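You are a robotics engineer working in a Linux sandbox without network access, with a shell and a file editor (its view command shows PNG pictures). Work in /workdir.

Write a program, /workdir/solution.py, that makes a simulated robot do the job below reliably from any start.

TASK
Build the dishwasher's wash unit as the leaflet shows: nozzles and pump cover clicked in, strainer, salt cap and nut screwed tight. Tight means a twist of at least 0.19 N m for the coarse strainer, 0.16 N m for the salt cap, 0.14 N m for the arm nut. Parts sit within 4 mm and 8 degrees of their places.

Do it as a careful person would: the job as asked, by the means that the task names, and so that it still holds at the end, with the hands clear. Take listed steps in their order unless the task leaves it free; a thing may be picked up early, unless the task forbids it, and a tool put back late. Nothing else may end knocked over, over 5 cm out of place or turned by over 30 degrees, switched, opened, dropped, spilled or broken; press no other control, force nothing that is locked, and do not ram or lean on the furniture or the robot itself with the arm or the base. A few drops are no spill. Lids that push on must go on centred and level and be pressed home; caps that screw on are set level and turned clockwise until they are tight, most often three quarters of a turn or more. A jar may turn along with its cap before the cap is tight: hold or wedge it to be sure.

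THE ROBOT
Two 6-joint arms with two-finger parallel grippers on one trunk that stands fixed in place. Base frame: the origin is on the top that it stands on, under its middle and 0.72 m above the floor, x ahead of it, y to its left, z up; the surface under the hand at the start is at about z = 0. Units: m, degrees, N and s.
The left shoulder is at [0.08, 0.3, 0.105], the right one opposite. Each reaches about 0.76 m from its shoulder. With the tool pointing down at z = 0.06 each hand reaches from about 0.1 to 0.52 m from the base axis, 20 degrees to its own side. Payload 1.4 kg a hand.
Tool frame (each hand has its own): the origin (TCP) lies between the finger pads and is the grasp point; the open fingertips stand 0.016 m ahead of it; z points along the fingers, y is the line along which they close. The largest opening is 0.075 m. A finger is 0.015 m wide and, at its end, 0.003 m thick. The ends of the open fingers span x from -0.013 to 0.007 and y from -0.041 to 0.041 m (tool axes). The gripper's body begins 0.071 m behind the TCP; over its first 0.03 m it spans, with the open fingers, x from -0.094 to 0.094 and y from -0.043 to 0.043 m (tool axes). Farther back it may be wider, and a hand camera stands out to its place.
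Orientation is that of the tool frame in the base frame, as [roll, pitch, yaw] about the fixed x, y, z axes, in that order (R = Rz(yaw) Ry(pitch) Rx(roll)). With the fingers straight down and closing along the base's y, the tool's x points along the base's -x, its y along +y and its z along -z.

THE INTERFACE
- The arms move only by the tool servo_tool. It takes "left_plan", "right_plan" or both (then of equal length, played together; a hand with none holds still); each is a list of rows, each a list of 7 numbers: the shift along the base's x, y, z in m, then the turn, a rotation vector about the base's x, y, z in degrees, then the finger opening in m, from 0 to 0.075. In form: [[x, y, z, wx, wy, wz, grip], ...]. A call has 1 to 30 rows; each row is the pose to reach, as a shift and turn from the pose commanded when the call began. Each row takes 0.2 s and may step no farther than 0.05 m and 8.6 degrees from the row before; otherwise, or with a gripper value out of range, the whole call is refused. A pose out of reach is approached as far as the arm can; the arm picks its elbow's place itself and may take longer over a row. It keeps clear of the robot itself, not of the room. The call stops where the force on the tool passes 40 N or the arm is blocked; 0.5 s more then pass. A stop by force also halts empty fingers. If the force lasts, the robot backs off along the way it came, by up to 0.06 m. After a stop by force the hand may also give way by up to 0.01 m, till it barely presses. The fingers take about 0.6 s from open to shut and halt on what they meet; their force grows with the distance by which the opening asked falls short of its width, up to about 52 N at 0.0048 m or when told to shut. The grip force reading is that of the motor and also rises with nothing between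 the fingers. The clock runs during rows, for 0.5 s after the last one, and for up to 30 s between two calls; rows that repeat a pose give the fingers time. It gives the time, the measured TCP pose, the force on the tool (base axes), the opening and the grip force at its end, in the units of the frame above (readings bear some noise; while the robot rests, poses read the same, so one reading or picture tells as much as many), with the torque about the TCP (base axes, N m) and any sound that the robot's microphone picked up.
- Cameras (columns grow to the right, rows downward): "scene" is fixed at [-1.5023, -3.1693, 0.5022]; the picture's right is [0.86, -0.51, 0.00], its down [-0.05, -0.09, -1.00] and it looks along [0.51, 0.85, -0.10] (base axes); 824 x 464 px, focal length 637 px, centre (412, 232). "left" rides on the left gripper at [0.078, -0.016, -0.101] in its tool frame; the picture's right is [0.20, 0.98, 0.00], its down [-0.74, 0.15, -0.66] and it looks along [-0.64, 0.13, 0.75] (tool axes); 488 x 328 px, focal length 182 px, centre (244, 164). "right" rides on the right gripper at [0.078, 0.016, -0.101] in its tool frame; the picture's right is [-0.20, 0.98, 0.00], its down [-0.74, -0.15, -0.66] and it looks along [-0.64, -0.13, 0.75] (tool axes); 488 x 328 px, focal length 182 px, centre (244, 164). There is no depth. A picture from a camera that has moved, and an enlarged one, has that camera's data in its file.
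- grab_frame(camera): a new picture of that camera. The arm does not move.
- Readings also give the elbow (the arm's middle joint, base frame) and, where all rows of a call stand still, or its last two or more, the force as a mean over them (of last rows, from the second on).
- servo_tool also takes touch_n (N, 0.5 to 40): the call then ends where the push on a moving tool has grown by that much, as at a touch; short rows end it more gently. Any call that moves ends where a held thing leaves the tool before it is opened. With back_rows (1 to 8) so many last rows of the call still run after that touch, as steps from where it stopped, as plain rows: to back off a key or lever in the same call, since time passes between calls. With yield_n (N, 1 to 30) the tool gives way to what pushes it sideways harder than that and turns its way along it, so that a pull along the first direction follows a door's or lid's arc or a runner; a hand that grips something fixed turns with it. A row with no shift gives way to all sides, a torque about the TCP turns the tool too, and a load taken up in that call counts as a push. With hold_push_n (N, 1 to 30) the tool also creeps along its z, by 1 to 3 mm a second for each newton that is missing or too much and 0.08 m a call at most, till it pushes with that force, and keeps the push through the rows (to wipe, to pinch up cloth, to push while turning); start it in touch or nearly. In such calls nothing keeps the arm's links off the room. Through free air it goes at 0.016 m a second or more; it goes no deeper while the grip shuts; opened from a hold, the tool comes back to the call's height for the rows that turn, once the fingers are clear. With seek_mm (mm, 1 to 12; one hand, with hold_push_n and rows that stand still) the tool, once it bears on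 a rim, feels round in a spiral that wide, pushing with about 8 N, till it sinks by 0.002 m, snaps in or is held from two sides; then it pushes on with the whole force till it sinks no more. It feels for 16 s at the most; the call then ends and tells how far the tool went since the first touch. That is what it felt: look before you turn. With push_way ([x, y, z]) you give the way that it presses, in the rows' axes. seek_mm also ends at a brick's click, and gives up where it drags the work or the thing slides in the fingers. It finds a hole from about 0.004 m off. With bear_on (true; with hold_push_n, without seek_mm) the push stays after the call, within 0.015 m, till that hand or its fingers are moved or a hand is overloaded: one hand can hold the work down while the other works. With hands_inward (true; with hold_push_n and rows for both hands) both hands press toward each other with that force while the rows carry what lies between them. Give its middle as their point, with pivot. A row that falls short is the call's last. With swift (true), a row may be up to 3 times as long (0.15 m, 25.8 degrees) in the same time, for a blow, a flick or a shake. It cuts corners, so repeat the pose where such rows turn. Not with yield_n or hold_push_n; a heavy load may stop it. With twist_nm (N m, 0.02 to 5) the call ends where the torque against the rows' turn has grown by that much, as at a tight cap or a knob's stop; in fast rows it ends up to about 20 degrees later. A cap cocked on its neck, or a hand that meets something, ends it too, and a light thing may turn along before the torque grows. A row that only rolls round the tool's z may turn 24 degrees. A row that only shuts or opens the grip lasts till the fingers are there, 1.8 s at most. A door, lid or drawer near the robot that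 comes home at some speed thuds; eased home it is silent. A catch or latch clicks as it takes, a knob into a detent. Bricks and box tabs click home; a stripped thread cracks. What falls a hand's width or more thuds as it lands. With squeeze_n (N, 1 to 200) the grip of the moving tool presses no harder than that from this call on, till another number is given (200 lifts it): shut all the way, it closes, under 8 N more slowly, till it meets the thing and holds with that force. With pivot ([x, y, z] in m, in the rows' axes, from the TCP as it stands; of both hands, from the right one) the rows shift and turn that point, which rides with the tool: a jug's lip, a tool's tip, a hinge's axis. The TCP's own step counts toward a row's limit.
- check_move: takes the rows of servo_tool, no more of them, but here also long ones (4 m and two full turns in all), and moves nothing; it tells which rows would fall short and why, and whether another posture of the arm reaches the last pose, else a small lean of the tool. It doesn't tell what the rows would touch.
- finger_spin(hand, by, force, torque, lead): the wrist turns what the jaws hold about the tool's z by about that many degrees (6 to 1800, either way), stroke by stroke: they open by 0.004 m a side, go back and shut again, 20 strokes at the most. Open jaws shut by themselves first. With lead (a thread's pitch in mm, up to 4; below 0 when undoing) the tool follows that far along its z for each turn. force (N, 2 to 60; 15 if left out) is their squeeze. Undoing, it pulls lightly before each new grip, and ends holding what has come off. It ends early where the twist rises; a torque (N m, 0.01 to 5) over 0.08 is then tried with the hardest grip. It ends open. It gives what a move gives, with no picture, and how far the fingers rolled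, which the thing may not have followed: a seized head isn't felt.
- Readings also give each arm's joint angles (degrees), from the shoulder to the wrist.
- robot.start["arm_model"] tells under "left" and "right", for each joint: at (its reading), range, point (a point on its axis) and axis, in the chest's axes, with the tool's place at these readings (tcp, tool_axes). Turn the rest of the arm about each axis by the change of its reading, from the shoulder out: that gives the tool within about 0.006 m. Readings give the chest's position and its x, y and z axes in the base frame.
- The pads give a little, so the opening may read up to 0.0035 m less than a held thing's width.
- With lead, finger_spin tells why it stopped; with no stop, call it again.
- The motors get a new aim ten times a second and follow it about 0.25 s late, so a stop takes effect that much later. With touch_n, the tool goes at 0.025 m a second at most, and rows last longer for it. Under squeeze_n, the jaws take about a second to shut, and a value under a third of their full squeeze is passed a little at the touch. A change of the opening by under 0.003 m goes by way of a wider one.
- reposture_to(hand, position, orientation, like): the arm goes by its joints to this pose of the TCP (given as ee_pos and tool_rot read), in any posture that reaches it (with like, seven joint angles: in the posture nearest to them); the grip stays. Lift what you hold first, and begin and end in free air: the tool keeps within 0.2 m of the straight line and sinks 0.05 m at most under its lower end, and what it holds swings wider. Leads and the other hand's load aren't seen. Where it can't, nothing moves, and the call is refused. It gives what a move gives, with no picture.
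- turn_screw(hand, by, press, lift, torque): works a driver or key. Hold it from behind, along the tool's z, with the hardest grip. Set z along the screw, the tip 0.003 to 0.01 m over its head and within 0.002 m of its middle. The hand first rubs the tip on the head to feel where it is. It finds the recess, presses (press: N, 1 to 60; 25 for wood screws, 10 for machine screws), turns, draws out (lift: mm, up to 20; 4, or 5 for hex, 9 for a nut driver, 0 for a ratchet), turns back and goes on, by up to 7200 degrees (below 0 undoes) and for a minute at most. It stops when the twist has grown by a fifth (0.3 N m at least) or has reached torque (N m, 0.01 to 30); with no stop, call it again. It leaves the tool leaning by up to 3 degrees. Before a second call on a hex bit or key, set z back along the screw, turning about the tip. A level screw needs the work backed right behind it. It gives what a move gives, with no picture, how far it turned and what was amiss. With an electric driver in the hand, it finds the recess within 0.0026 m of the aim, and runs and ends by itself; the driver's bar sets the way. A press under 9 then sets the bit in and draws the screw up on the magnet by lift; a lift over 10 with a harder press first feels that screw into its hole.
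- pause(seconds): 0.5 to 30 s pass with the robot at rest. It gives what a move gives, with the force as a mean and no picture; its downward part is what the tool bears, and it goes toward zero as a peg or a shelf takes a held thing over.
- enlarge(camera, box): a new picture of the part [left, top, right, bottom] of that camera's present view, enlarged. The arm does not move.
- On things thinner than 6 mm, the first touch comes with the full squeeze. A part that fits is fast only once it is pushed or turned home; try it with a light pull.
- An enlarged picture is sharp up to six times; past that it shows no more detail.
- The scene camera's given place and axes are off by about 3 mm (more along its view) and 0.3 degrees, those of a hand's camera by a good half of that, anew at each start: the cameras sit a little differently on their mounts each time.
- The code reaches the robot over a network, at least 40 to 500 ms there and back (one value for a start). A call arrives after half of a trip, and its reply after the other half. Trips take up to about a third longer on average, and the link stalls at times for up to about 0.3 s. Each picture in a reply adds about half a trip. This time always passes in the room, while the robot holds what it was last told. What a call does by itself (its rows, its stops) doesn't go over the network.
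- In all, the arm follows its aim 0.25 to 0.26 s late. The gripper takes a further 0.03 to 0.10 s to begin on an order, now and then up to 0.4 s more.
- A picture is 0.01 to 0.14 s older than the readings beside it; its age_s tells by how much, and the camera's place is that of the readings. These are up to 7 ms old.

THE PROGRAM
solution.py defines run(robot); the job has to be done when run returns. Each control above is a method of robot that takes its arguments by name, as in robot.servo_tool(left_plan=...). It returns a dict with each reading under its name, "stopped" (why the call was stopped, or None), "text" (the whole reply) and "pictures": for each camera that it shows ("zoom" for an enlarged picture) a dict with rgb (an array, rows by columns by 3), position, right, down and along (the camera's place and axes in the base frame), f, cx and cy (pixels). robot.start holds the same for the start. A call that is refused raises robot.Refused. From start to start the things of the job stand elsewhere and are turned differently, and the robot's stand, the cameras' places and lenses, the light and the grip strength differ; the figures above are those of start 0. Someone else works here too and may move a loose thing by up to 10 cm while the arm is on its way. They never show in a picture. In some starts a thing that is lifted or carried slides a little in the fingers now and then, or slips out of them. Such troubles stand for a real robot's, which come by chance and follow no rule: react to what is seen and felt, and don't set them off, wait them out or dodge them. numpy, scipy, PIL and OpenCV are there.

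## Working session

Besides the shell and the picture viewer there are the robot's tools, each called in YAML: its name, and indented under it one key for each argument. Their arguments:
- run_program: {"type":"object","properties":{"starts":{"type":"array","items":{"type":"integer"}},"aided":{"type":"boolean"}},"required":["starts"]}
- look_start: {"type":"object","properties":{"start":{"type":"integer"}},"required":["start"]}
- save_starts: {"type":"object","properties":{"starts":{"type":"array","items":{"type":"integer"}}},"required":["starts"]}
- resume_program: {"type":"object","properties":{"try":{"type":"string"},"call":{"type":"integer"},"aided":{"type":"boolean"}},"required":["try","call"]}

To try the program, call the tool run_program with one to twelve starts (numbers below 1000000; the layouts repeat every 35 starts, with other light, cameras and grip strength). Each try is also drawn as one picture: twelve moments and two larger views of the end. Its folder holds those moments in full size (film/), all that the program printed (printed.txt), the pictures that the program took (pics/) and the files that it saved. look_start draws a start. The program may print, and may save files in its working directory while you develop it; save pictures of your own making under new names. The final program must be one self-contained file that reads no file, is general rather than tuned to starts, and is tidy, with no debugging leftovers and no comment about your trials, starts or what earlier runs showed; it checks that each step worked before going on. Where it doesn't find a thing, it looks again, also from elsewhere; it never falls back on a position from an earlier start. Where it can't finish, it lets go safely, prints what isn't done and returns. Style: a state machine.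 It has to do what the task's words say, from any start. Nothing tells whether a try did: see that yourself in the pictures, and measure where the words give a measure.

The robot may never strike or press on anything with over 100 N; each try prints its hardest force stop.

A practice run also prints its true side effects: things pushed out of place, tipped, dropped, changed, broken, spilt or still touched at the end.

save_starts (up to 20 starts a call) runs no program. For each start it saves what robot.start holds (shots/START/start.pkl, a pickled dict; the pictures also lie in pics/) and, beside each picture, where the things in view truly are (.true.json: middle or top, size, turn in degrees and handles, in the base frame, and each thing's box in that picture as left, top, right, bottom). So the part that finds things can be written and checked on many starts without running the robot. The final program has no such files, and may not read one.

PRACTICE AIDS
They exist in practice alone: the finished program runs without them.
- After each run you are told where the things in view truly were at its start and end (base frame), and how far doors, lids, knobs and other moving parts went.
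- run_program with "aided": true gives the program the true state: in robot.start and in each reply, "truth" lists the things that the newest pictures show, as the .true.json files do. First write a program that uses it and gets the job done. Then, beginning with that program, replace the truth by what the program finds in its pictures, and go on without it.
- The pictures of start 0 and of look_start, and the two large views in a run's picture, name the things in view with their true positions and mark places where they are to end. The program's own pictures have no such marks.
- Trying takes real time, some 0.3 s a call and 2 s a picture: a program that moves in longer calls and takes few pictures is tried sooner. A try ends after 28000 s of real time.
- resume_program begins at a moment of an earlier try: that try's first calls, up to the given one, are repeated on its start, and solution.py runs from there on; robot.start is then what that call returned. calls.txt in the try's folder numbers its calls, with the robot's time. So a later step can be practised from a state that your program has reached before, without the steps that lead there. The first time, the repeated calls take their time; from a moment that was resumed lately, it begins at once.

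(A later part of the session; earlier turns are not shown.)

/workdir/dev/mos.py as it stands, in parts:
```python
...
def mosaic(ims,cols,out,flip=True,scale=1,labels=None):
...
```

run_program:
  starts: [0,2,18]
  aided: true

```text
start 0: the program ran to its end; ended at 134 s after 112 calls; force stops 0; side effects: none; picture: runs/012_start0/film.png
truly, at the start (base frame, m): sump plate middle [0.338, 0.007, 0.062], turned -87.0 degrees; pump impeller middle [0.402, 0.412, 0.019], turned -127.0 degrees; mesh sleeve middle [0.572, 0.288, 0.02], turned 169.0 degrees; arm pillar middle [0.369, 0.237, 0.039], turned 144.0 degrees; bearing ring middle [0.383, -0.307, 0.02], turned -91.0 degrees; wash arm middle [0.501, -0.012, 0.019], turned -85.0 degrees; thrust washer middle [0.382, -0.397, 0.018], turned -91.0 degrees; pump cover middle [0.343, 0.328, 0.025], turned 146.0 degrees; salt cap middle [0.476, 0.361, 0.019], turned 24.0 degrees; arm nut middle [0.524, -0.405, 0.011], turned 95.0 degrees; spray nozzle middle [0.362, -0.25, 0.011], turned 36.0 degrees; spray nozzle middle [0.356, -0.197, 0.011], turned 151.0 degrees; drive nozzle middle [0.42, -0.27, 0.019], turned -5.0 degrees; drive nozzle middle [0.57, -0.325, 0.011], turned 67.0 degrees; sump board middle [0.391, 0.3, 0.012], turned -90.0 degrees; nozzle board middle [0.362, -0.352, 0.01], turned -91.0 degrees
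truly, at the end (base frame, m): sump plate middle [0.338, 0.007, 0.062], turned -87.0 degrees; check valve middle [0.208, -0.093, 0.015], turned -51.0 degrees; mesh sleeve middle [0.572, 0.288, 0.02], turned 169.0 degrees; bearing ring middle [0.383, -0.307, 0.02], turned -91.0 degrees; wash arm middle [0.501, -0.012, 0.019], turned -85.0 degrees; thrust washer middle [0.382, -0.397, 0.018], turned -91.0 degrees; pump cover middle [0.343, 0.328, 0.025], turned 146.0 degrees; arm nut middle [0.524, -0.405, 0.011], turned 95.0 degrees; spray nozzle middle [0.362, -0.25, 0.011], turned 36.0 degrees; spray nozzle middle [0.356, -0.197, 0.011], turned 151.0 degrees; spray nozzle middle [0.232, -0.228, 0.011], turned 104.0 degrees; drive nozzle middle [0.42, -0.27, 0.019], turned -5.0 degrees; spray nozzle middle [0.201, -0.241, 0.011], turned -85.0 degrees; spray nozzle middle [0.232, -0.188, 0.011], turned 123.0 degrees; drive nozzle middle [0.57, -0.325, 0.011], turned 67.0 degrees; nozzle board middle [0.362, -0.352, 0.01], turned -91.0 degrees

start 2: the program ran to its end; ended at 113 s after 112 calls; force stops 0; side effects: none; picture: runs/012_start2/film.png
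truly, at the start (base frame, m): sump plate middle [0.235, 0.007, 0.062], turned -156.0 degrees; mesh sleeve middle [0.461, 0.459, 0.02], turned -70.0 degrees; arm pillar middle [0.333, 0.333, 0.039], turned 95.0 degrees; bearing ring middle [0.467, -0.317, 0.02], turned -88.0 degrees; wash arm middle [0.495, -0.02, 0.019], turned -87.0 degrees; thrust washer middle [0.47, -0.407, 0.018], turned -88.0 degrees; pump cover middle [0.497, 0.271, 0.025], turned 76.0 degrees; coarse strainer middle [0.426, 0.37, 0.038], turned -13.0 degrees; salt cap middle [0.312, 0.494, 0.011], turned -32.0 degrees; arm nut middle [0.584, -0.372, 0.016], turned -180.0 degrees; spray nozzle middle [0.409, -0.466, 0.011], turned 63.0 degrees; drive nozzle middle [0.309, -0.278, 0.011], turned -68.0 degrees; spray nozzle middle [0.292, -0.468, 0.011], turned -91.0 degrees; drive nozzle middle [0.484, -0.259, 0.011], turned -131.0 degrees; sump board middle [0.38, 0.285, 0.012], turned -90.0 degrees; nozzle board middle [0.448, -0.363, 0.01], turned -88.0 degrees
truly, at the end (base frame, m): sump plate middle [0.235, 0.007, 0.062], turned -156.0 degrees; arm pillar middle [0.333, 0.333, 0.039], turned 95.0 degrees; bearing ring middle [0.467, -0.317, 0.02], turned -88.0 degrees; wash arm middle [0.495, -0.02, 0.019], turned -87.0 degrees; thrust washer middle [0.47, -0.407, 0.018], turned -88.0 degrees; pump cover middle [0.497, 0.271, 0.025], turned 76.0 degrees; salt cap middle [0.312, 0.494, 0.011], turned -32.0 degrees; arm nut middle [0.584, -0.372, 0.016], turned -180.0 degrees; spray nozzle middle [0.541, -0.435, 0.019], turned -41.0 degrees; spray nozzle middle [0.409, -0.466, 0.011], turned 63.0 degrees; drive nozzle middle [0.309, -0.278, 0.011], turned -68.0 degrees; spray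 nozzle middle [0.292, -0.468, 0.011], turned -91.0 degrees; spray nozzle middle [0.289, -0.204, 0.011], turned 156.0 degrees; drive nozzle middle [0.484, -0.259, 0.011], turned -131.0 degrees; sump board middle [0.38, 0.285, 0.012], turned -90.0 degrees; nozzle board middle [0.448, -0.363, 0.01], turned -88.0 degrees

start 18: the program ran to its end; ended at 105 s after 112 calls; force stops 0; side effects: none; picture: runs/012_start18/film.png
truly, at the start (base frame, m): sump plate middle [0.244, -0.006, 0.062], turned -24.0 degrees; check valve middle [0.495, 0.321, 0.023], turned -148.0 degrees; mesh sleeve middle [0.464, 0.399, 0.026], turned 36.0 degrees; arm pillar middle [0.369, 0.329, 0.039], turned -127.0 degrees; bearing ring middle [0.4, -0.29, 0.02], turned -90.0 degrees; wash arm middle [0.472, -0.036, 0.019], turned -95.0 degrees; thrust washer middle [0.4, -0.38, 0.018], turned -90.0 degrees; pump cover middle [0.428, 0.214, 0.025], turned 108.0 degrees; coarse strainer middle [0.334, 0.47, 0.03], turned 123.0 degrees; salt cap middle [0.521, 0.218, 0.015], turned -41.0 degrees; arm nut middle [0.544, -0.399, 0.011], turned -124.0 degrees; spray nozzle middle [0.323, -0.49, 0.007], turned 0.0 degrees; spray nozzle middle [0.336, -0.189, 0.011], turned 108.0 degrees; spray nozzle middle [0.539, -0.325, 0.011], turned 49.0 degrees; drive nozzle middle [0.302, -0.484, 0.011], turned 73.0 degrees; sump board middle [0.375, 0.279, 0.012], turned -87.0 degrees
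truly, at the end (base frame, m): sump plate middle [0.244, -0.006, 0.062], turned -24.0 degrees; bearing ring middle [0.4, -0.29, 0.02], turned -90.0 degrees; wash arm middle [0.472, -0.036, 0.019], turned -95.0 degrees; thrust washer middle [0.4, -0.38, 0.018], turned -90.0 degrees; pump cover middle [0.428, 0.214, 0.025], turned 108.0 degrees; coarse strainer middle [0.334, 0.47, 0.03], turned 123.0 degrees; arm nut middle [0.544, -0.399, 0.011], turned -124.0 degrees; spray nozzle middle [0.213, -0.36, 0.011], turned 59.0 degrees; spray nozzle middle [0.323, -0.49, 0.007], turned 0.0 degrees; spray nozzle middle [0.336, -0.189, 0.011], turned 108.0 degrees; drive nozzle middle [0.472, -0.403, 0.019], turned -171.0 degrees; spray nozzle middle [0.235, -0.225, 0.011], turned 92.0 degrees; spray nozzle middle [0.539, -0.325, 0.011], turned 49.0 degrees; spray nozzle middle [0.255, -0.19, 0.011], turned -60.0 degrees; drive nozzle middle [0.302, -0.484, 0.011], turned 73.0 degrees; nozzle board middle [0.38, -0.335, 0.01], turned -90.0 degrees
```

```bash
cd /workdir; python3 dev/mos.py 012_start0 a 4 0:8,28:32; python3 dev/mos.py 012_start2 b 4 8:28:3,36:56:4
```

```text
56
56
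```

View /workdir/pics/a.png

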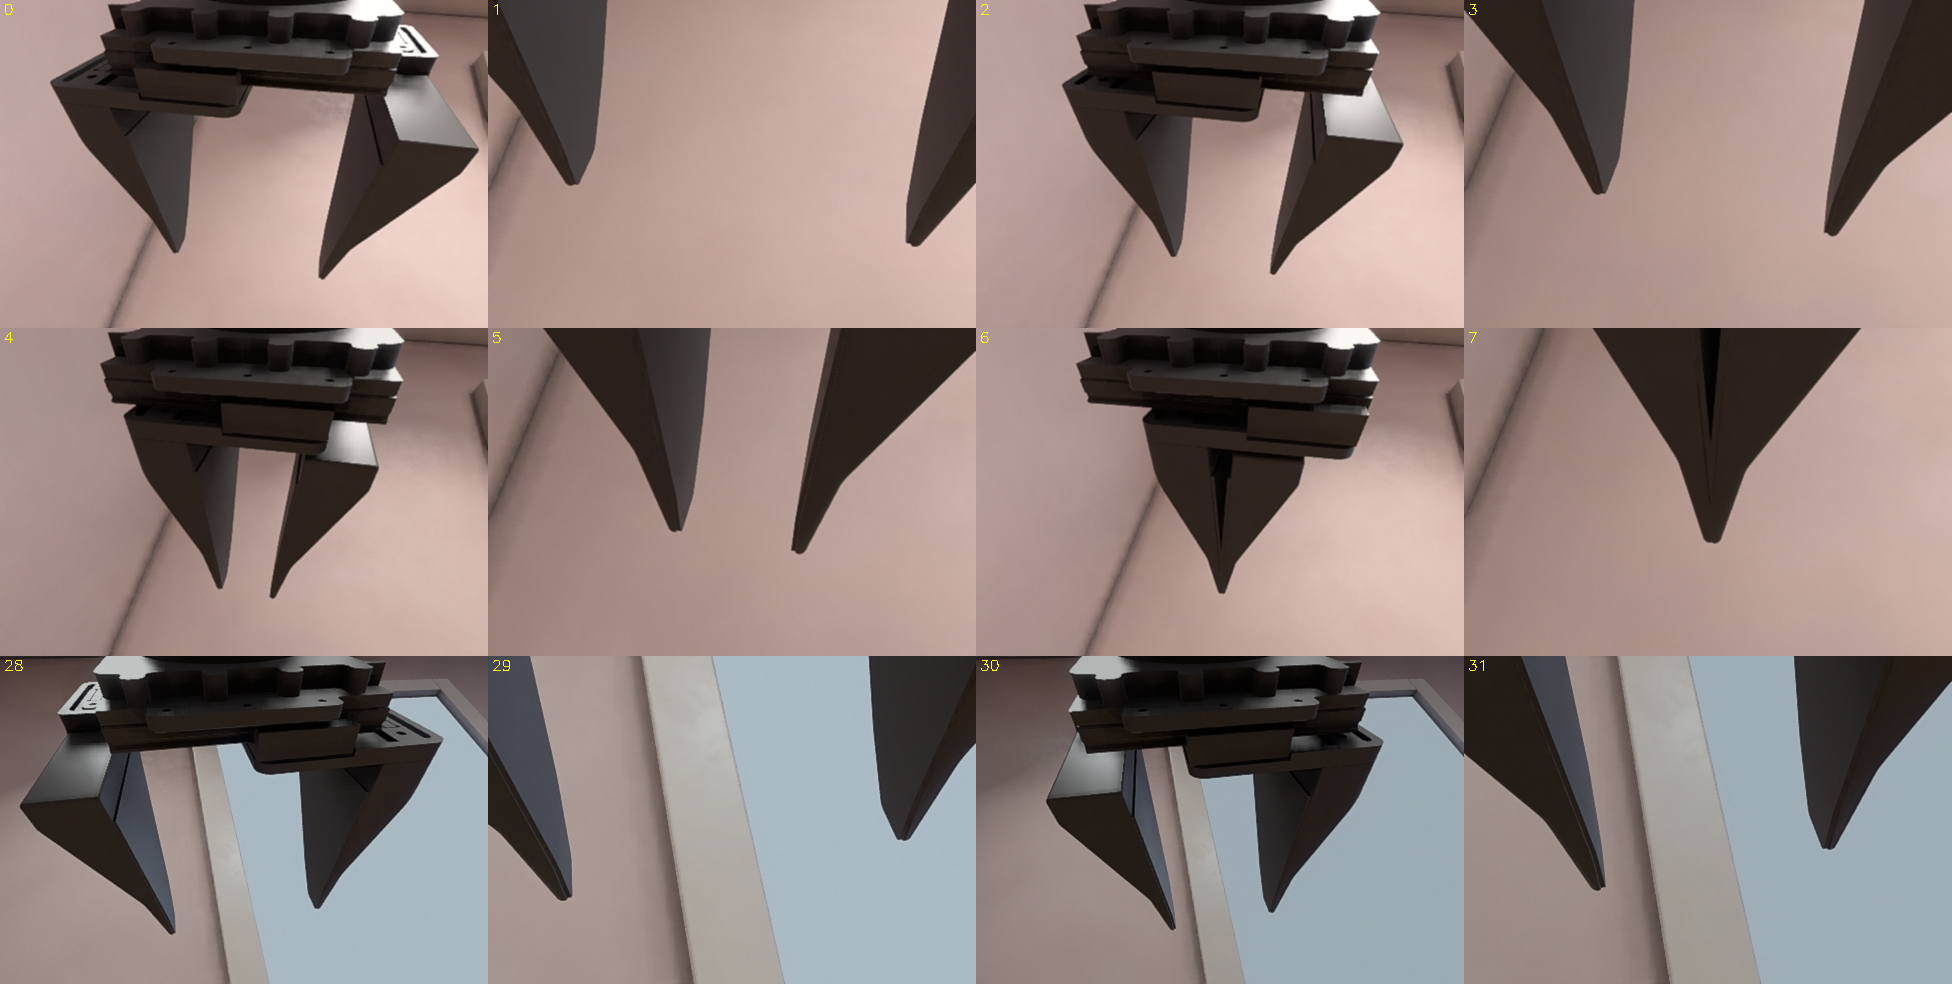

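View /workdir/pics/b.png

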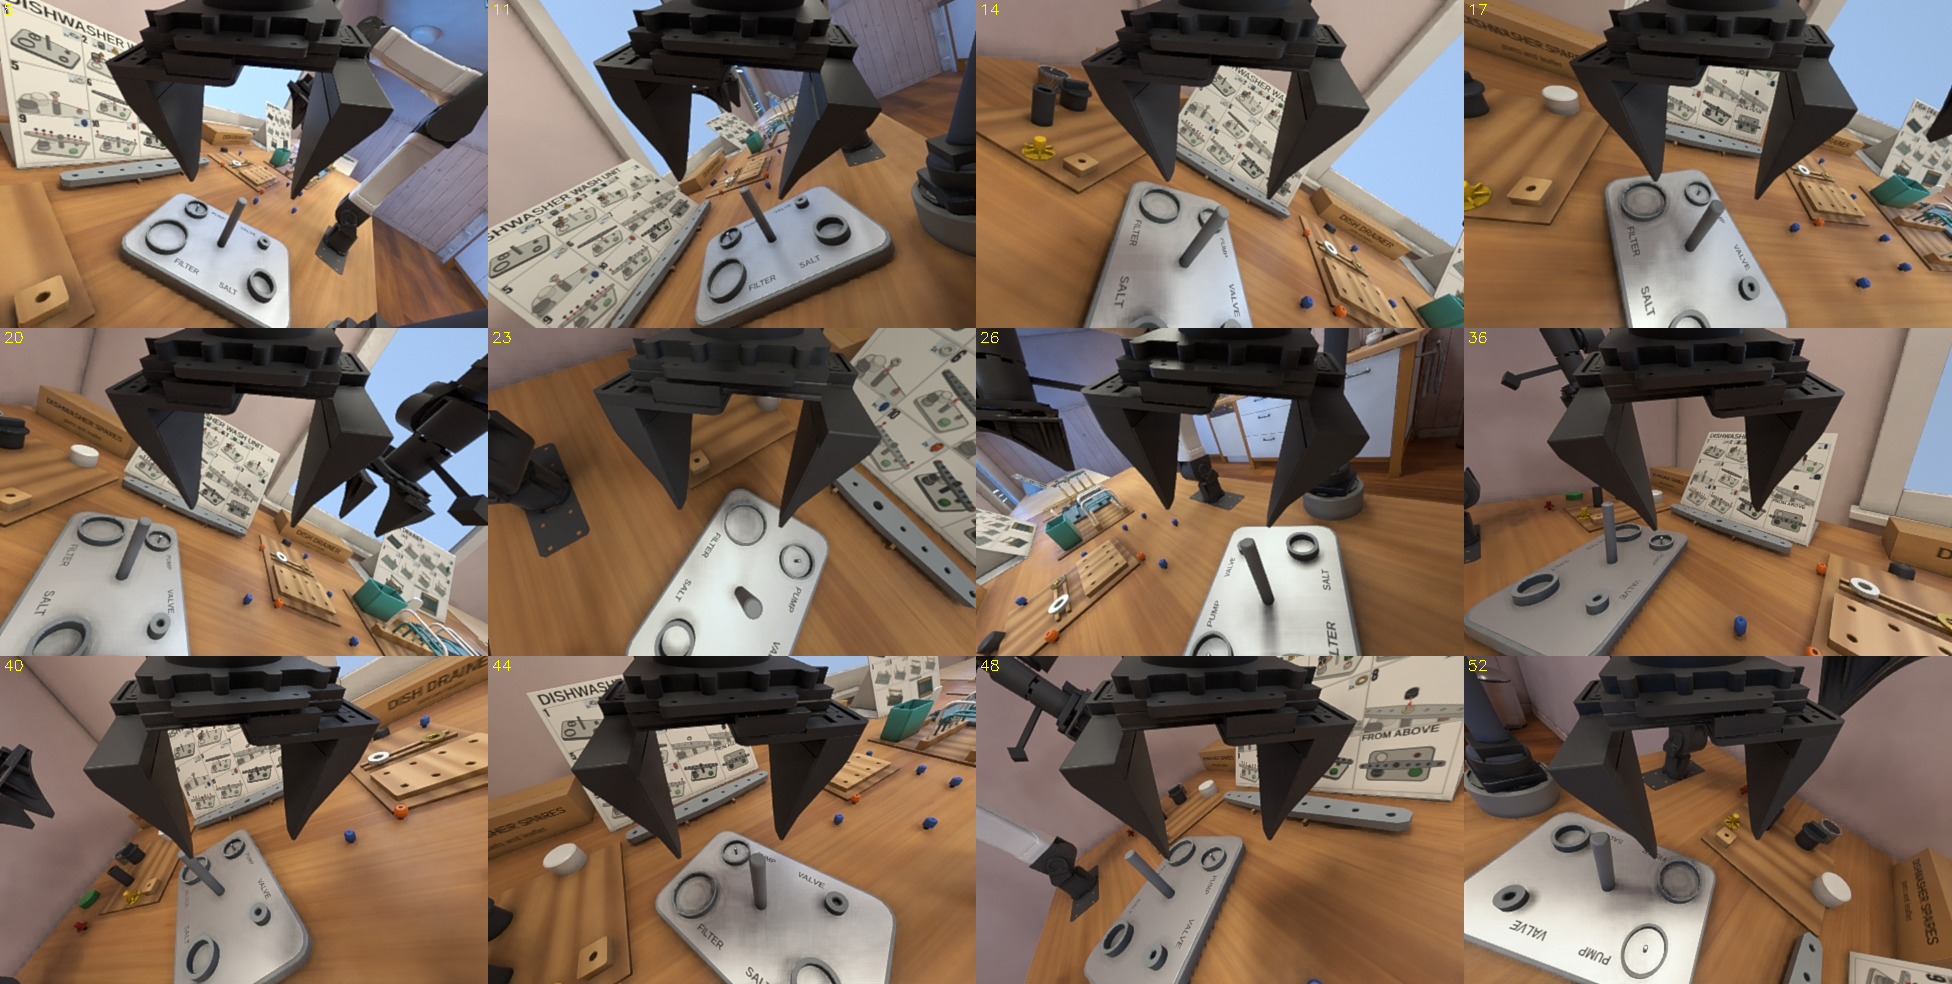

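```bash
cd /workdir && ls -la . dev && cat dev/lib0.py
```

```text
.:
total 40
drwxr-xr-x  7 agent agent 4096 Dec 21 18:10 .
drwxr-xr-x 22 root  root  4096 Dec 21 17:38 ..
drwxr-xr-x  2 agent agent 4096 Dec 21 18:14 dev
drwxr-xr-x  2 agent agent 4096 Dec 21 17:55 pics
drwxr-xr-x 48 agent agent 4096 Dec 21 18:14 runs
drwxr-xr-x 42 agent agent 4096 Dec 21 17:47 shots
-rw-r--r--  1 agent agent 6628 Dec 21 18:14 solution.py
drwxr-xr-x  3 agent agent 4096 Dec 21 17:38 start0

dev:
total 192
drwxr-xr-x 2 agent agent   4096 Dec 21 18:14 .
drwxr-xr-x 7 agent agent   4096 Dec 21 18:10 ..
-rw-r--r-- 1 agent agent   1044 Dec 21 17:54 e1.py
-rw-r--r-- 1 agent agent   1610 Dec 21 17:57 e2.py
-rw-r--r-- 1 agent agent    881 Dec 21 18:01 e3.py
-rw-r--r-- 1 agent agent   1208 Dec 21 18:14 e4.py
-rw-r--r-- 1 agent agent    665 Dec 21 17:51 geo.py
-rw-r--r-- 1 agent agent   2289 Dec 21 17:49 kin.py
-rw-r--r-- 1 agent agent   2930 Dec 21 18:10 lay.py
-rw-r--r-- 1 agent agent 132981 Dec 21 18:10 layouts.pkl
-rw-r--r-- 1 agent agent   5420 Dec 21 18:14 lib0.py
-rw-r--r-- 1 agent agent   1215 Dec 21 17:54 mos.py
-rw-r--r-- 1 agent agent    496 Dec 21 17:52 t.py
-rw-r--r-- 1 agent agent    597 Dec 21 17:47 tab.py
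-rw-r--r-- 1 agent agent    542 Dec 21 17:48 tab2.py
import numpy as np, pickle, cv2
from scipy.spatial.transform import Rotation as Rot
np.set_printoptions(precision=4,suppress=True,linewidth=200)
DOWN=np.diag([-1.,1,-1])
def rv(v): return Rot.from_rotvec(np.radians(np.asarray(v,float))).as_matrix()
def unrv(R): return np.degrees(Rot.from_matrix(R).as_rotvec())
BASE={'left':np.array([0.06,0.3,0.105]),'right':np.array([0.06,-0.3,0.105])}
def ik(hand,p,R):
    W=p-R@np.array([0.044,0,0.1664])-BASE[hand]
    az=np.arctan2(W[1],W[0]); Rz=rv([0,0,np.degrees(az)]); L=Rz.T@R
    z=L[:,2]; pitch=np.arctan2(-z[2],z[0]); side=np.arcsin(np.clip(z[1],-1,1))
    r=np.hypot(W[0],W[1])-0.02-0.074*np.cos(pitch); h=W[2]+0.074*np.sin(pitch)
    a,b=0.264,np.hypot(0.245,0.06); d=np.hypot(r,h)
    c=(a*a+b*b-d*d)/(2*a*b)
    if abs(c)>1: return None
    q2=np.pi/2-np.arctan2(h,r)-np.arccos((a*a+d*d-b*b)/(2*a*d))
    q4=np.pi-np.arccos(c)+np.arctan2(0.06,0.245)
    q5=pitch-q2-q4+np.pi/2
    M=(rv([0,np.degrees(pitch),0])@rv([0,0,np.degrees(side)])).T@L
    roll=np.arctan2(M[1,0],-M[2,0])
    return np.degrees([az,q2,q4,q5,side,roll])
LO=np.array([-140,-88,2,-88,-88,-118]);HI=np.array([140,118,175,88,88,118])
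def margin(hand,p,R):
    q=ik(hand,p,R)
    return -99 if q is None else min((q-LO).min(),(HI-q).min())
def orient(hand,p,tilt,yaw=0,az=None):
    if az is None: az=np.degrees(np.arctan2(p[1]-BASE[hand][1],p[0]-BASE[hand][0]))
    return rv([0,0,az])@rv([0,-tilt,0])@rv([0,0,yaw])@DOWN
class Dev:
    def __init__(s,robot):
        s.robot=robot;s.r=robot.start;s.grip={h:min(0.075,s.r[h+'_opening']) for h in BASE};s.log=[];s.n=0
        s.truth=s.r.get('truth')
    def pose(s,h):
        return np.array(s.r[h+'_ee_pos']),Rot.from_euler('xyz',s.r[h+'_tool_rot'],degrees=True).as_matrix()
    def note(s,r,kind):
        s.n+=1
        if 'left_ee_pos' in r: s.r=r
        if r.get('truth'): s.truth=r['truth']
        s.log.append((kind,{k:v for k,v in r.items()}))
        return r
    def show(s,h,tag=''):
        r=s.r
        extra=[l for l in r['text'].split('\n') if not l.startswith(('left_','right_','chest','time_s','left joints allow','right joints allow'))]
        print(s.n,tag,'t=%.1f'%r['time_s'],r[h+'_ee_pos'],r[h+'_tool_rot'],'F',r.get(h+'_mean force',r[h+'_wrist_force']),'T',r[h+'_ft_torque'],'o',r[h+'_opening'],r[h+'_finger_force'],r['stopped'],extra)
    def servo(s,h,rows,**kw):
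        return s.note(s.robot.servo_tool(**{h+'_plan':[[float(x) for x in r] for r in rows]},**kw),'servo')
    def rel(s,h,d=(0,0,0),w=(0,0,0),grip=None,step=0.03,hold=1,n=None,**kw):
        if grip is not None: s.grip[h]=grip
        d=np.array(d,float);w=np.array(w,float)
        n=n or int(max(1,np.ceil(np.linalg.norm(d)/step),np.ceil(np.linalg.norm(w)/7)))
        rows=[[*(d*(i+1)/n),*(w*(i+1)/n),s.grip[h]] for i in range(n)]
        return s.servo(h,(rows+rows[-1:]*hold)[:30],**kw)
    def go(s,h,p,R,**kw):
        p0,R0=s.pose(h)
        return s.rel(h,np.array(p)-p0,unrv(R@R0.T),**kw)
    def pic(s,h,box=None):
        if box is None: return s.note(s.robot.grab_frame(camera=h),'pic')['pictures'][h]
        return s.note(s.robot.enlarge(camera=h,box=[int(b) for b in box]),'zoom')['pictures']['zoom']
    def save(s): pickle.dump(s.log,open('log.pkl','wb'))
    def thing(s,name):
        t=s.truth; t=t['things'] if isinstance(t,dict) else t
        return [x for x in t if x['name']==name]
def proj(c,P):
    d=np.asarray(P)-c['position']; z=d@c['along']
    return np.stack([c['cx']+c['f']*(d@c['right'])/z,c['cy']+c['f']*(d@c['down'])/z],-1)
def fk(hand,q):
    az,q2,q4,q5,side,roll=q
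    A=rv([0,0,az]);pitch=q2+q4+q5-90
    W=np.array([0.02,0,0])+rv([0,q2,0])@[0,0,0.264]+rv([0,q2+q4-90,0])@[0.245,0,0.06]+rv([0,pitch,0])@[0.074,0,0]
    R=A@rv([0,pitch,0])@rv([0,0,side])@rv([roll,0,0])@np.array([[0,0,1.],[0,1,0],[-1,0,0]])
    return BASE[hand]+A@W+R@np.array([0.044,0,0.1664]),R
def cyl(h,az,r,z,tilt,yaw=0):
    s=1 if h=='left' else -1
    a=az*s
    p=BASE[h]*[1,1,0]+[r*np.cos(np.radians(a)),r*np.sin(np.radians(a)),z]
    return p,orient(h,p,tilt,yaw*s)
def jpath(h,a,b,n=None):
    qa,qb=ik(h,*a),ik(h,*b)
    m=n or 1
    while True:
        P=[fk(h,qa+(qb-qa)*i/m) for i in range(m+1)]
        if n or all(np.linalg.norm(u[0]-v[0])<0.045 and np.linalg.norm(unrv(u[1]@v[1].T))<8 for u,v in zip(P,P[1:])): return P[1:]
        m+=1
def jgo(d,h,tg,grip=None,hold=1):
    if grip is not None: d.grip[h]=grip
    if not hasattr(d,'cmd'): d.cmd={k:d.pose(k) for k in BASE}
    P=jpath(h,d.cmd[h],tg)+[tg]*hold
    while P:
        c=d.cmd[h]
        d.servo(h,[[*(p-c[0]),*unrv(R@c[1].T),d.grip[h]] for p,R in P[:30]])
        d.cmd[h]=P[:30][-1];P=P[30:]
        ex=[l for l in d.r['text'].split('\n') if not l.startswith(('left_','right_','chest','time_s','left joints allow','right joints allow'))]
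        if ex or d.r['stopped']: print(d.n,ex);d.cmd[h]=d.pose(h);break
CAM={'left':(np.array([0.078,-0.016,-0.1]),np.array([[0.2025,0.9793,-0.001],[-0.739,0.152,-0.6563],[-0.6426,0.134,0.7544]]).T),
     'right':(np.array([0.078,0.016,-0.1]),np.array([[-0.2025,0.9793,-0.001],[-0.739,-0.1535,-0.6563],[-0.6426,-0.1323,0.7547]]).T)}
def camof(h,p,R):
    M=R@CAM[h][1]
    return dict(position=p+R@CAM[h][0],right=M[:,0],down=M[:,1],along=M[:,2],f=182,cx=244,cy=164)
def zoom_at(d,h,c,P,w=120):
    u=proj(c,P); hh=w*328/488
    x=np.clip(u[0]-w/2,0,488-w);y=np.clip(u[1]-hh/2,0,328-hh)
    return d.pic(h,[x,y,x+w,y+hh])
```

```bash
cd /workdir && cat dev/e4.py dev/e3.py dev/mos.py dev/lay.py; ls runs
```

```text
def run(robot):
    d=Dev(robot);rng=np.random.default_rng(int(robot.start['left_ee_pos'][2]*1e4))
    P=np.array(d.thing('sump plate')[0]['centre'])*[1,1,0]
    for h in BASE: jgo(d,h,cyl(h,0,0.25,0.25,22))
    for h in BASE:
        jgo(d,h,cyl(h,0,0.35,0.36,75))
        for g in (0.075,0.05,0.025,0.0):
            jgo(d,h,cyl(h,0,0.35,0.36,75),grip=g,hold=4)
            d.pic(h,[70,90,420,325]);d.pic(h,[170,100,320,200])
        jgo(d,h,cyl(h,0,0.25,0.25,22),grip=0.075)
        views=[]
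        while len(views)<20:
            p=P+[rng.uniform(-.2,.2),rng.uniform(-.25,.25),rng.uniform(.16,.24)]
            R=rv([rng.uniform(-25,25),rng.uniform(-25,25),0])@orient(h,p,rng.uniform(0,25),rng.uniform(-100,100))
            if margin(h,p,R)<3 or p[0]<0.15 or p[0]>0.45 or abs(p[1]+BASE[h][1])<0.22: continue
            c=camof(h,p,R);u=proj(c,P+[0,0,.02])
            if not(130<u[0]<360 and 50<u[1]<110) or c['position'][2]<.18: continue
            views.append((p,R))
        q=ik(h,*d.cmd[h])
        while views:
            i=int(np.argmin([np.abs(ik(h,*v)-q).max() for v in views]));v=views.pop(i);q=ik(h,*v)
            jgo(d,h,v);d.pic(h)
        jgo(d,h,cyl(h,0,0.25,0.25,22))
    d.save()
VIEWS={'left':[(12,0.25,0.25,22),(12,0.17,0.175,4),(-30,0.17,0.175,4),(-80,0.16,0.175,4),(-70,0.2,0.25,22),(-25,0.25,0.25,22)],
'right':[(30,0.25,0.25,22),(65,0.17,0.175,4),(15,0.17,0.175,4),(-30,0.17,0.175,4),(-80,0.16,0.175,4),(-15,0.25,0.25,22)]}
def run(robot):
    d=Dev(robot)
    cmd={h:d.pose(h) for h in BASE}
    for k in range(6):
        tg={h:cyl(h,*VIEWS[h][k]) for h in BASE}
        n=max(len(jpath(h,cmd[h],tg[h])) for h in BASE)
        plans={h+'_plan':[[*map(float,p-cmd[h][0]),*map(float,unrv(R@cmd[h][1].T)),0.075] for p,R in jpath(h,cmd[h],tg[h],n)] for h in BASE}
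        d.note(robot.servo_tool(**plans),'servo');cmd=tg
        ex=[l for l in d.r['text'].split('\n') if not l.startswith(('left_','right_','chest','time_s','left joints allow','right joints allow'))]
        if ex or d.r['stopped']: print(k,ex)
        for h in BASE: d.pic(h)
    d.save()
import pickle,cv2,numpy as np,sys,glob
# usage: mos.py run out cols idx...   (index among pictures of log)
def pics(run):
    L=pickle.load(open(glob.glob(f'runs/{run}*')[0]+'/log.pkl','rb'))
    return [list(r['pictures'].values())[0] for k,r in L if k in('pic','zoom')]
def mosaic(ims,cols,out,flip=True,scale=1,labels=None):
    ims=[np.ascontiguousarray(i[::-1,::-1,::-1] if flip else i[:,:,::-1]) for i in ims]
    H=max(i.shape[0] for i in ims);W=max(i.shape[1] for i in ims)
    o=[]
    for k,i in enumerate(ims):
        b=np.zeros((H,W,3),np.uint8);b[:i.shape[0],:i.shape[1]]=i
        if scale!=1:b=cv2.resize(b,None,fx=scale,fy=scale,interpolation=cv2.INTER_AREA if scale<1 else cv2.INTER_CUBIC)
        if labels is not None: cv2.putText(b,str(labels[k]),(3,14),0,0.5,(0,255,255),1)
        o.append(b)
    while len(o)%cols:o.append(o[0]*0)
    cv2.imwrite(out,np.vstack([np.hstack(o[i:i+cols]) for i in range(0,len(o),cols)]))
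if __name__=='__main__':
    P=pics(sys.argv[1]);idx=eval('list(np.r_[%s])'%sys.argv[4].replace('N',str(len(P))));print(len(P))
    mosaic([P[i]['rgb'] for i in idx],int(sys.argv[3]),'pics/'+sys.argv[2]+'.png',scale=float(sys.argv[5]) if len(sys.argv)>5 else 1,labels=idx)
import pickle,glob,numpy as np,cv2
LAY={}
for s in range(35):
    f=[g for g in glob.glob(f'runs/*_start{s}/log.pkl') if g[5:8] in('009','010','011')][0]
    L=pickle.load(open(f,'rb'));T={}
    import json
    for t in json.load(open(f'shots/{s}/pics/000_scene.true.json'))['things']+[t for k,r in L for t in r.get('truth',[])]:
        T[(t['name'],)+tuple(np.round(t['centre'],2))]=t
    LAY[s]=list(T.values())
pickle.dump(LAY,open('dev/layouts.pkl','wb'))
need={'check valve':1,'pump impeller':1,'mesh sleeve':1,'arm pillar':1,'bearing ring':1,'thrust washer':1,'pump cover':1,'coarse strainer':1,'salt cap':1,'arm nut':1,'spray nozzle':6,'drive nozzle':2}
B={'L':np.array([.06,.3]),'R':np.array([.06,-.3])}
import collections
st=collections.defaultdict(list)
for s,T in LAY.items():
    miss={n:k-sum(t['name']==n for t in T) for n,k in need.items()}
    miss={n:k for n,k in miss.items() if k}
    P=[t for t in T if t['name']=='sump plate'][0];A=[t for t in T if t['name']=='wash arm'][0]
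    r=lambda t,h:np.linalg.norm(np.array(t['centre'][:2])-B[h])
    til=['%s:%d'%(t['name'].split()[-1 if 'nozzle' not in t['name'] else 0],t['tilt']) for t in T if t['tilt']>0 and t['name'] in need]
    print(s,'plate rL %.2f rR %.2f arm rL %.2f rR %.2f'%(r(P,'L'),r(P,'R'),r(A,'L'),r(A,'R')),miss or '',' '.join(til))
    for t in T:
        if t['name'] in need: st[t['name']].append((min(r(t,'L'),r(t,'R')),t['tilt'],t['foot_top_z'][0]))
for n,v in st.items():
    v=np.array(v);print(n,'r',v[:,0].min().round(2),np.sort(v[:,0])[-4:].round(2))
print({(t['name'],tuple(t['size'])) for T in LAY.values() for t in T if t['name'] not in need})
col={'check valve':(0,0,255),'pump impeller':(0,200,255),'mesh sleeve':(150,150,150),'arm pillar':(0,0,0),'bearing ring':(255,255,255),'thrust washer':(0,160,160),'pump cover':(255,255,255),'coarse strainer':(40,40,40),'salt cap':(0,160,0),'arm nut':(0,0,0),'spray nozzle':(255,0,0),'drive nozzle':(0,100,255)}
ims=[]
for s,T in LAY.items():
    im=np.full((190,384,3),(150,190,220),np.uint8);S=250
    px=lambda p:(int(205-p[1]*S),int(178-p[0]*S))
    for t in sorted(T,key=lambda t:-t['size'][0]*t['size'][1]):
        c=np.array(t['centre'][:2]);a=np.radians(t['yaw']);R=np.array([[np.cos(a),-np.sin(a)],[np.sin(a),np.cos(a)]])
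        if t['name'] in col: cv2.circle(im,px(c),max(2,int(t['size'][0]/2*S)),col[t['name']],-1)
        else:
            q=np.array([px(c+R@(np.array(k)*t['size'][:2])/2) for k in((1,1),(1,-1),(-1,-1),(-1,1))])
            cv2.polylines(im,[q],True,(90,90,90),1)
            if t['name']=='sump plate': cv2.circle(im,px(c+R@[-0.085,-0.045]),6,(0,0,0),1)
    for b in B.values(): cv2.circle(im,px(b),10,(0,0,0),-1);cv2.circle(im,px(b),int(.42*S),(120,120,200),1)
    cv2.putText(im,str(s),(3,185),0,0.6,(0,0,0),2);cv2.rectangle(im,(0,0),(383,189),(0,0,0),1);ims.append(im)
cv2.imwrite('pics/a.png',np.vstack([np.hstack(ims[i:i+5]) for i in range(0,35,5)]))
002_start1
004_start0
005_start0
006_start0
007_start0
008_start0
008_start1
008_start15
009_start0
009_start1
009_start10
009_start11
009_start2
009_start3
009_start4
009_start5
009_start6
009_start7
009_start8
009_start9
010_start12
010_start13
010_start14
010_start15
010_start16
010_start17
010_start18
010_start19
010_start20
010_start21
010_start22
010_start23
011_start24
011_start25
011_start26
011_start27
011_start28
011_start29
011_start30
011_start31
011_start32
011_start33
011_start34
012_start0
012_start18
012_start2
```

```bash
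cd /workdir && ls runs/006_start0/pics | head -60; ls pics; python dev/mos.py 012_start0 a 3 8:14
```

```text
000_left.json
000_left.png
000_right.json
000_right.png
000_scene.json
000_scene.png
004_left.json
004_left.png
005_zoom.json
005_zoom.png
006_zoom.json
006_zoom.png
007_zoom.json
007_zoom.png
008_zoom.json
008_zoom.png
009_zoom.json
009_zoom.png
010_zoom.json
010_zoom.png
011_zoom.json
011_zoom.png
012_zoom.json
012_zoom.png
013_zoom.json
013_zoom.png
016_left.json
016_left.png
017_zoom.json
017_zoom.png
018_zoom.json
018_zoom.png
019_zoom.json
019_zoom.png
020_zoom.json
020_zoom.png
021_zoom.json
021_zoom.png
022_zoom.json
022_zoom.png
025_left.json
025_left.png
026_zoom.json
026_zoom.png
027_zoom.json
027_zoom.png
028_zoom.json
028_zoom.png
029_zoom.json
029_zoom.png
030_right.json
030_right.png
031_zoom.json
031_zoom.png
032_zoom.json
032_zoom.png
033_zoom.json
033_zoom.png
034_zoom.json
034_zoom.png
a.png
b.png
c.png
56
```

View /workdir/pics/a.png

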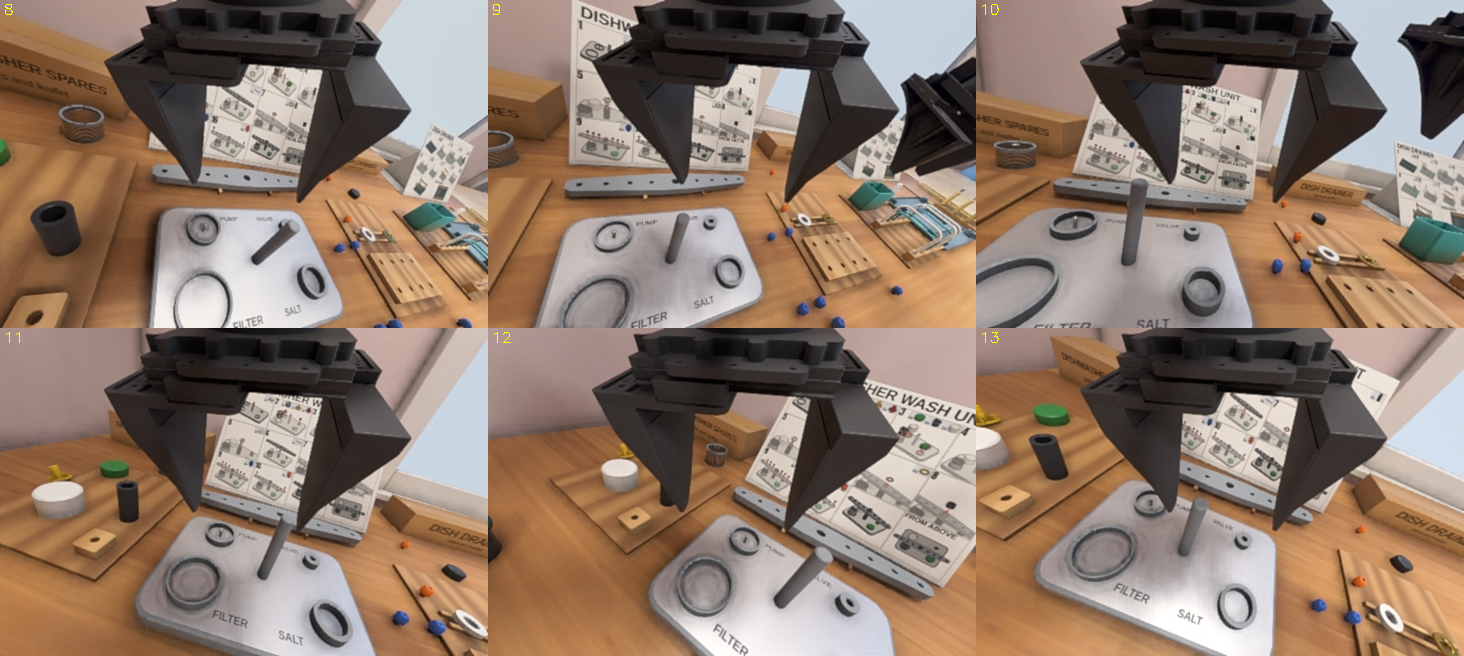

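```bash
cd /workdir && python - <<'E'
import cv2,numpy as np
from dev.mos import mosaic
ims=[cv2.imread(f'runs/006_start0/pics/{i:03d}_zoom.png')[:,:,::-1] for i in range(5,14)]
mosaic(ims,3,'pics/a.png',labels=list(range(5,14)))
ids=[17,18,19,20,21,22,26,27,28,29,31,32,33,34]
ims=[cv2.imread(f'runs/006_start0/pics/{i:03d}_zoom.png')[:,:,::-1] for i in ids]
mosaic(ims,4,'pics/b.png',labels=ids,scale=0.85)
E
```

```text
(no output)
```

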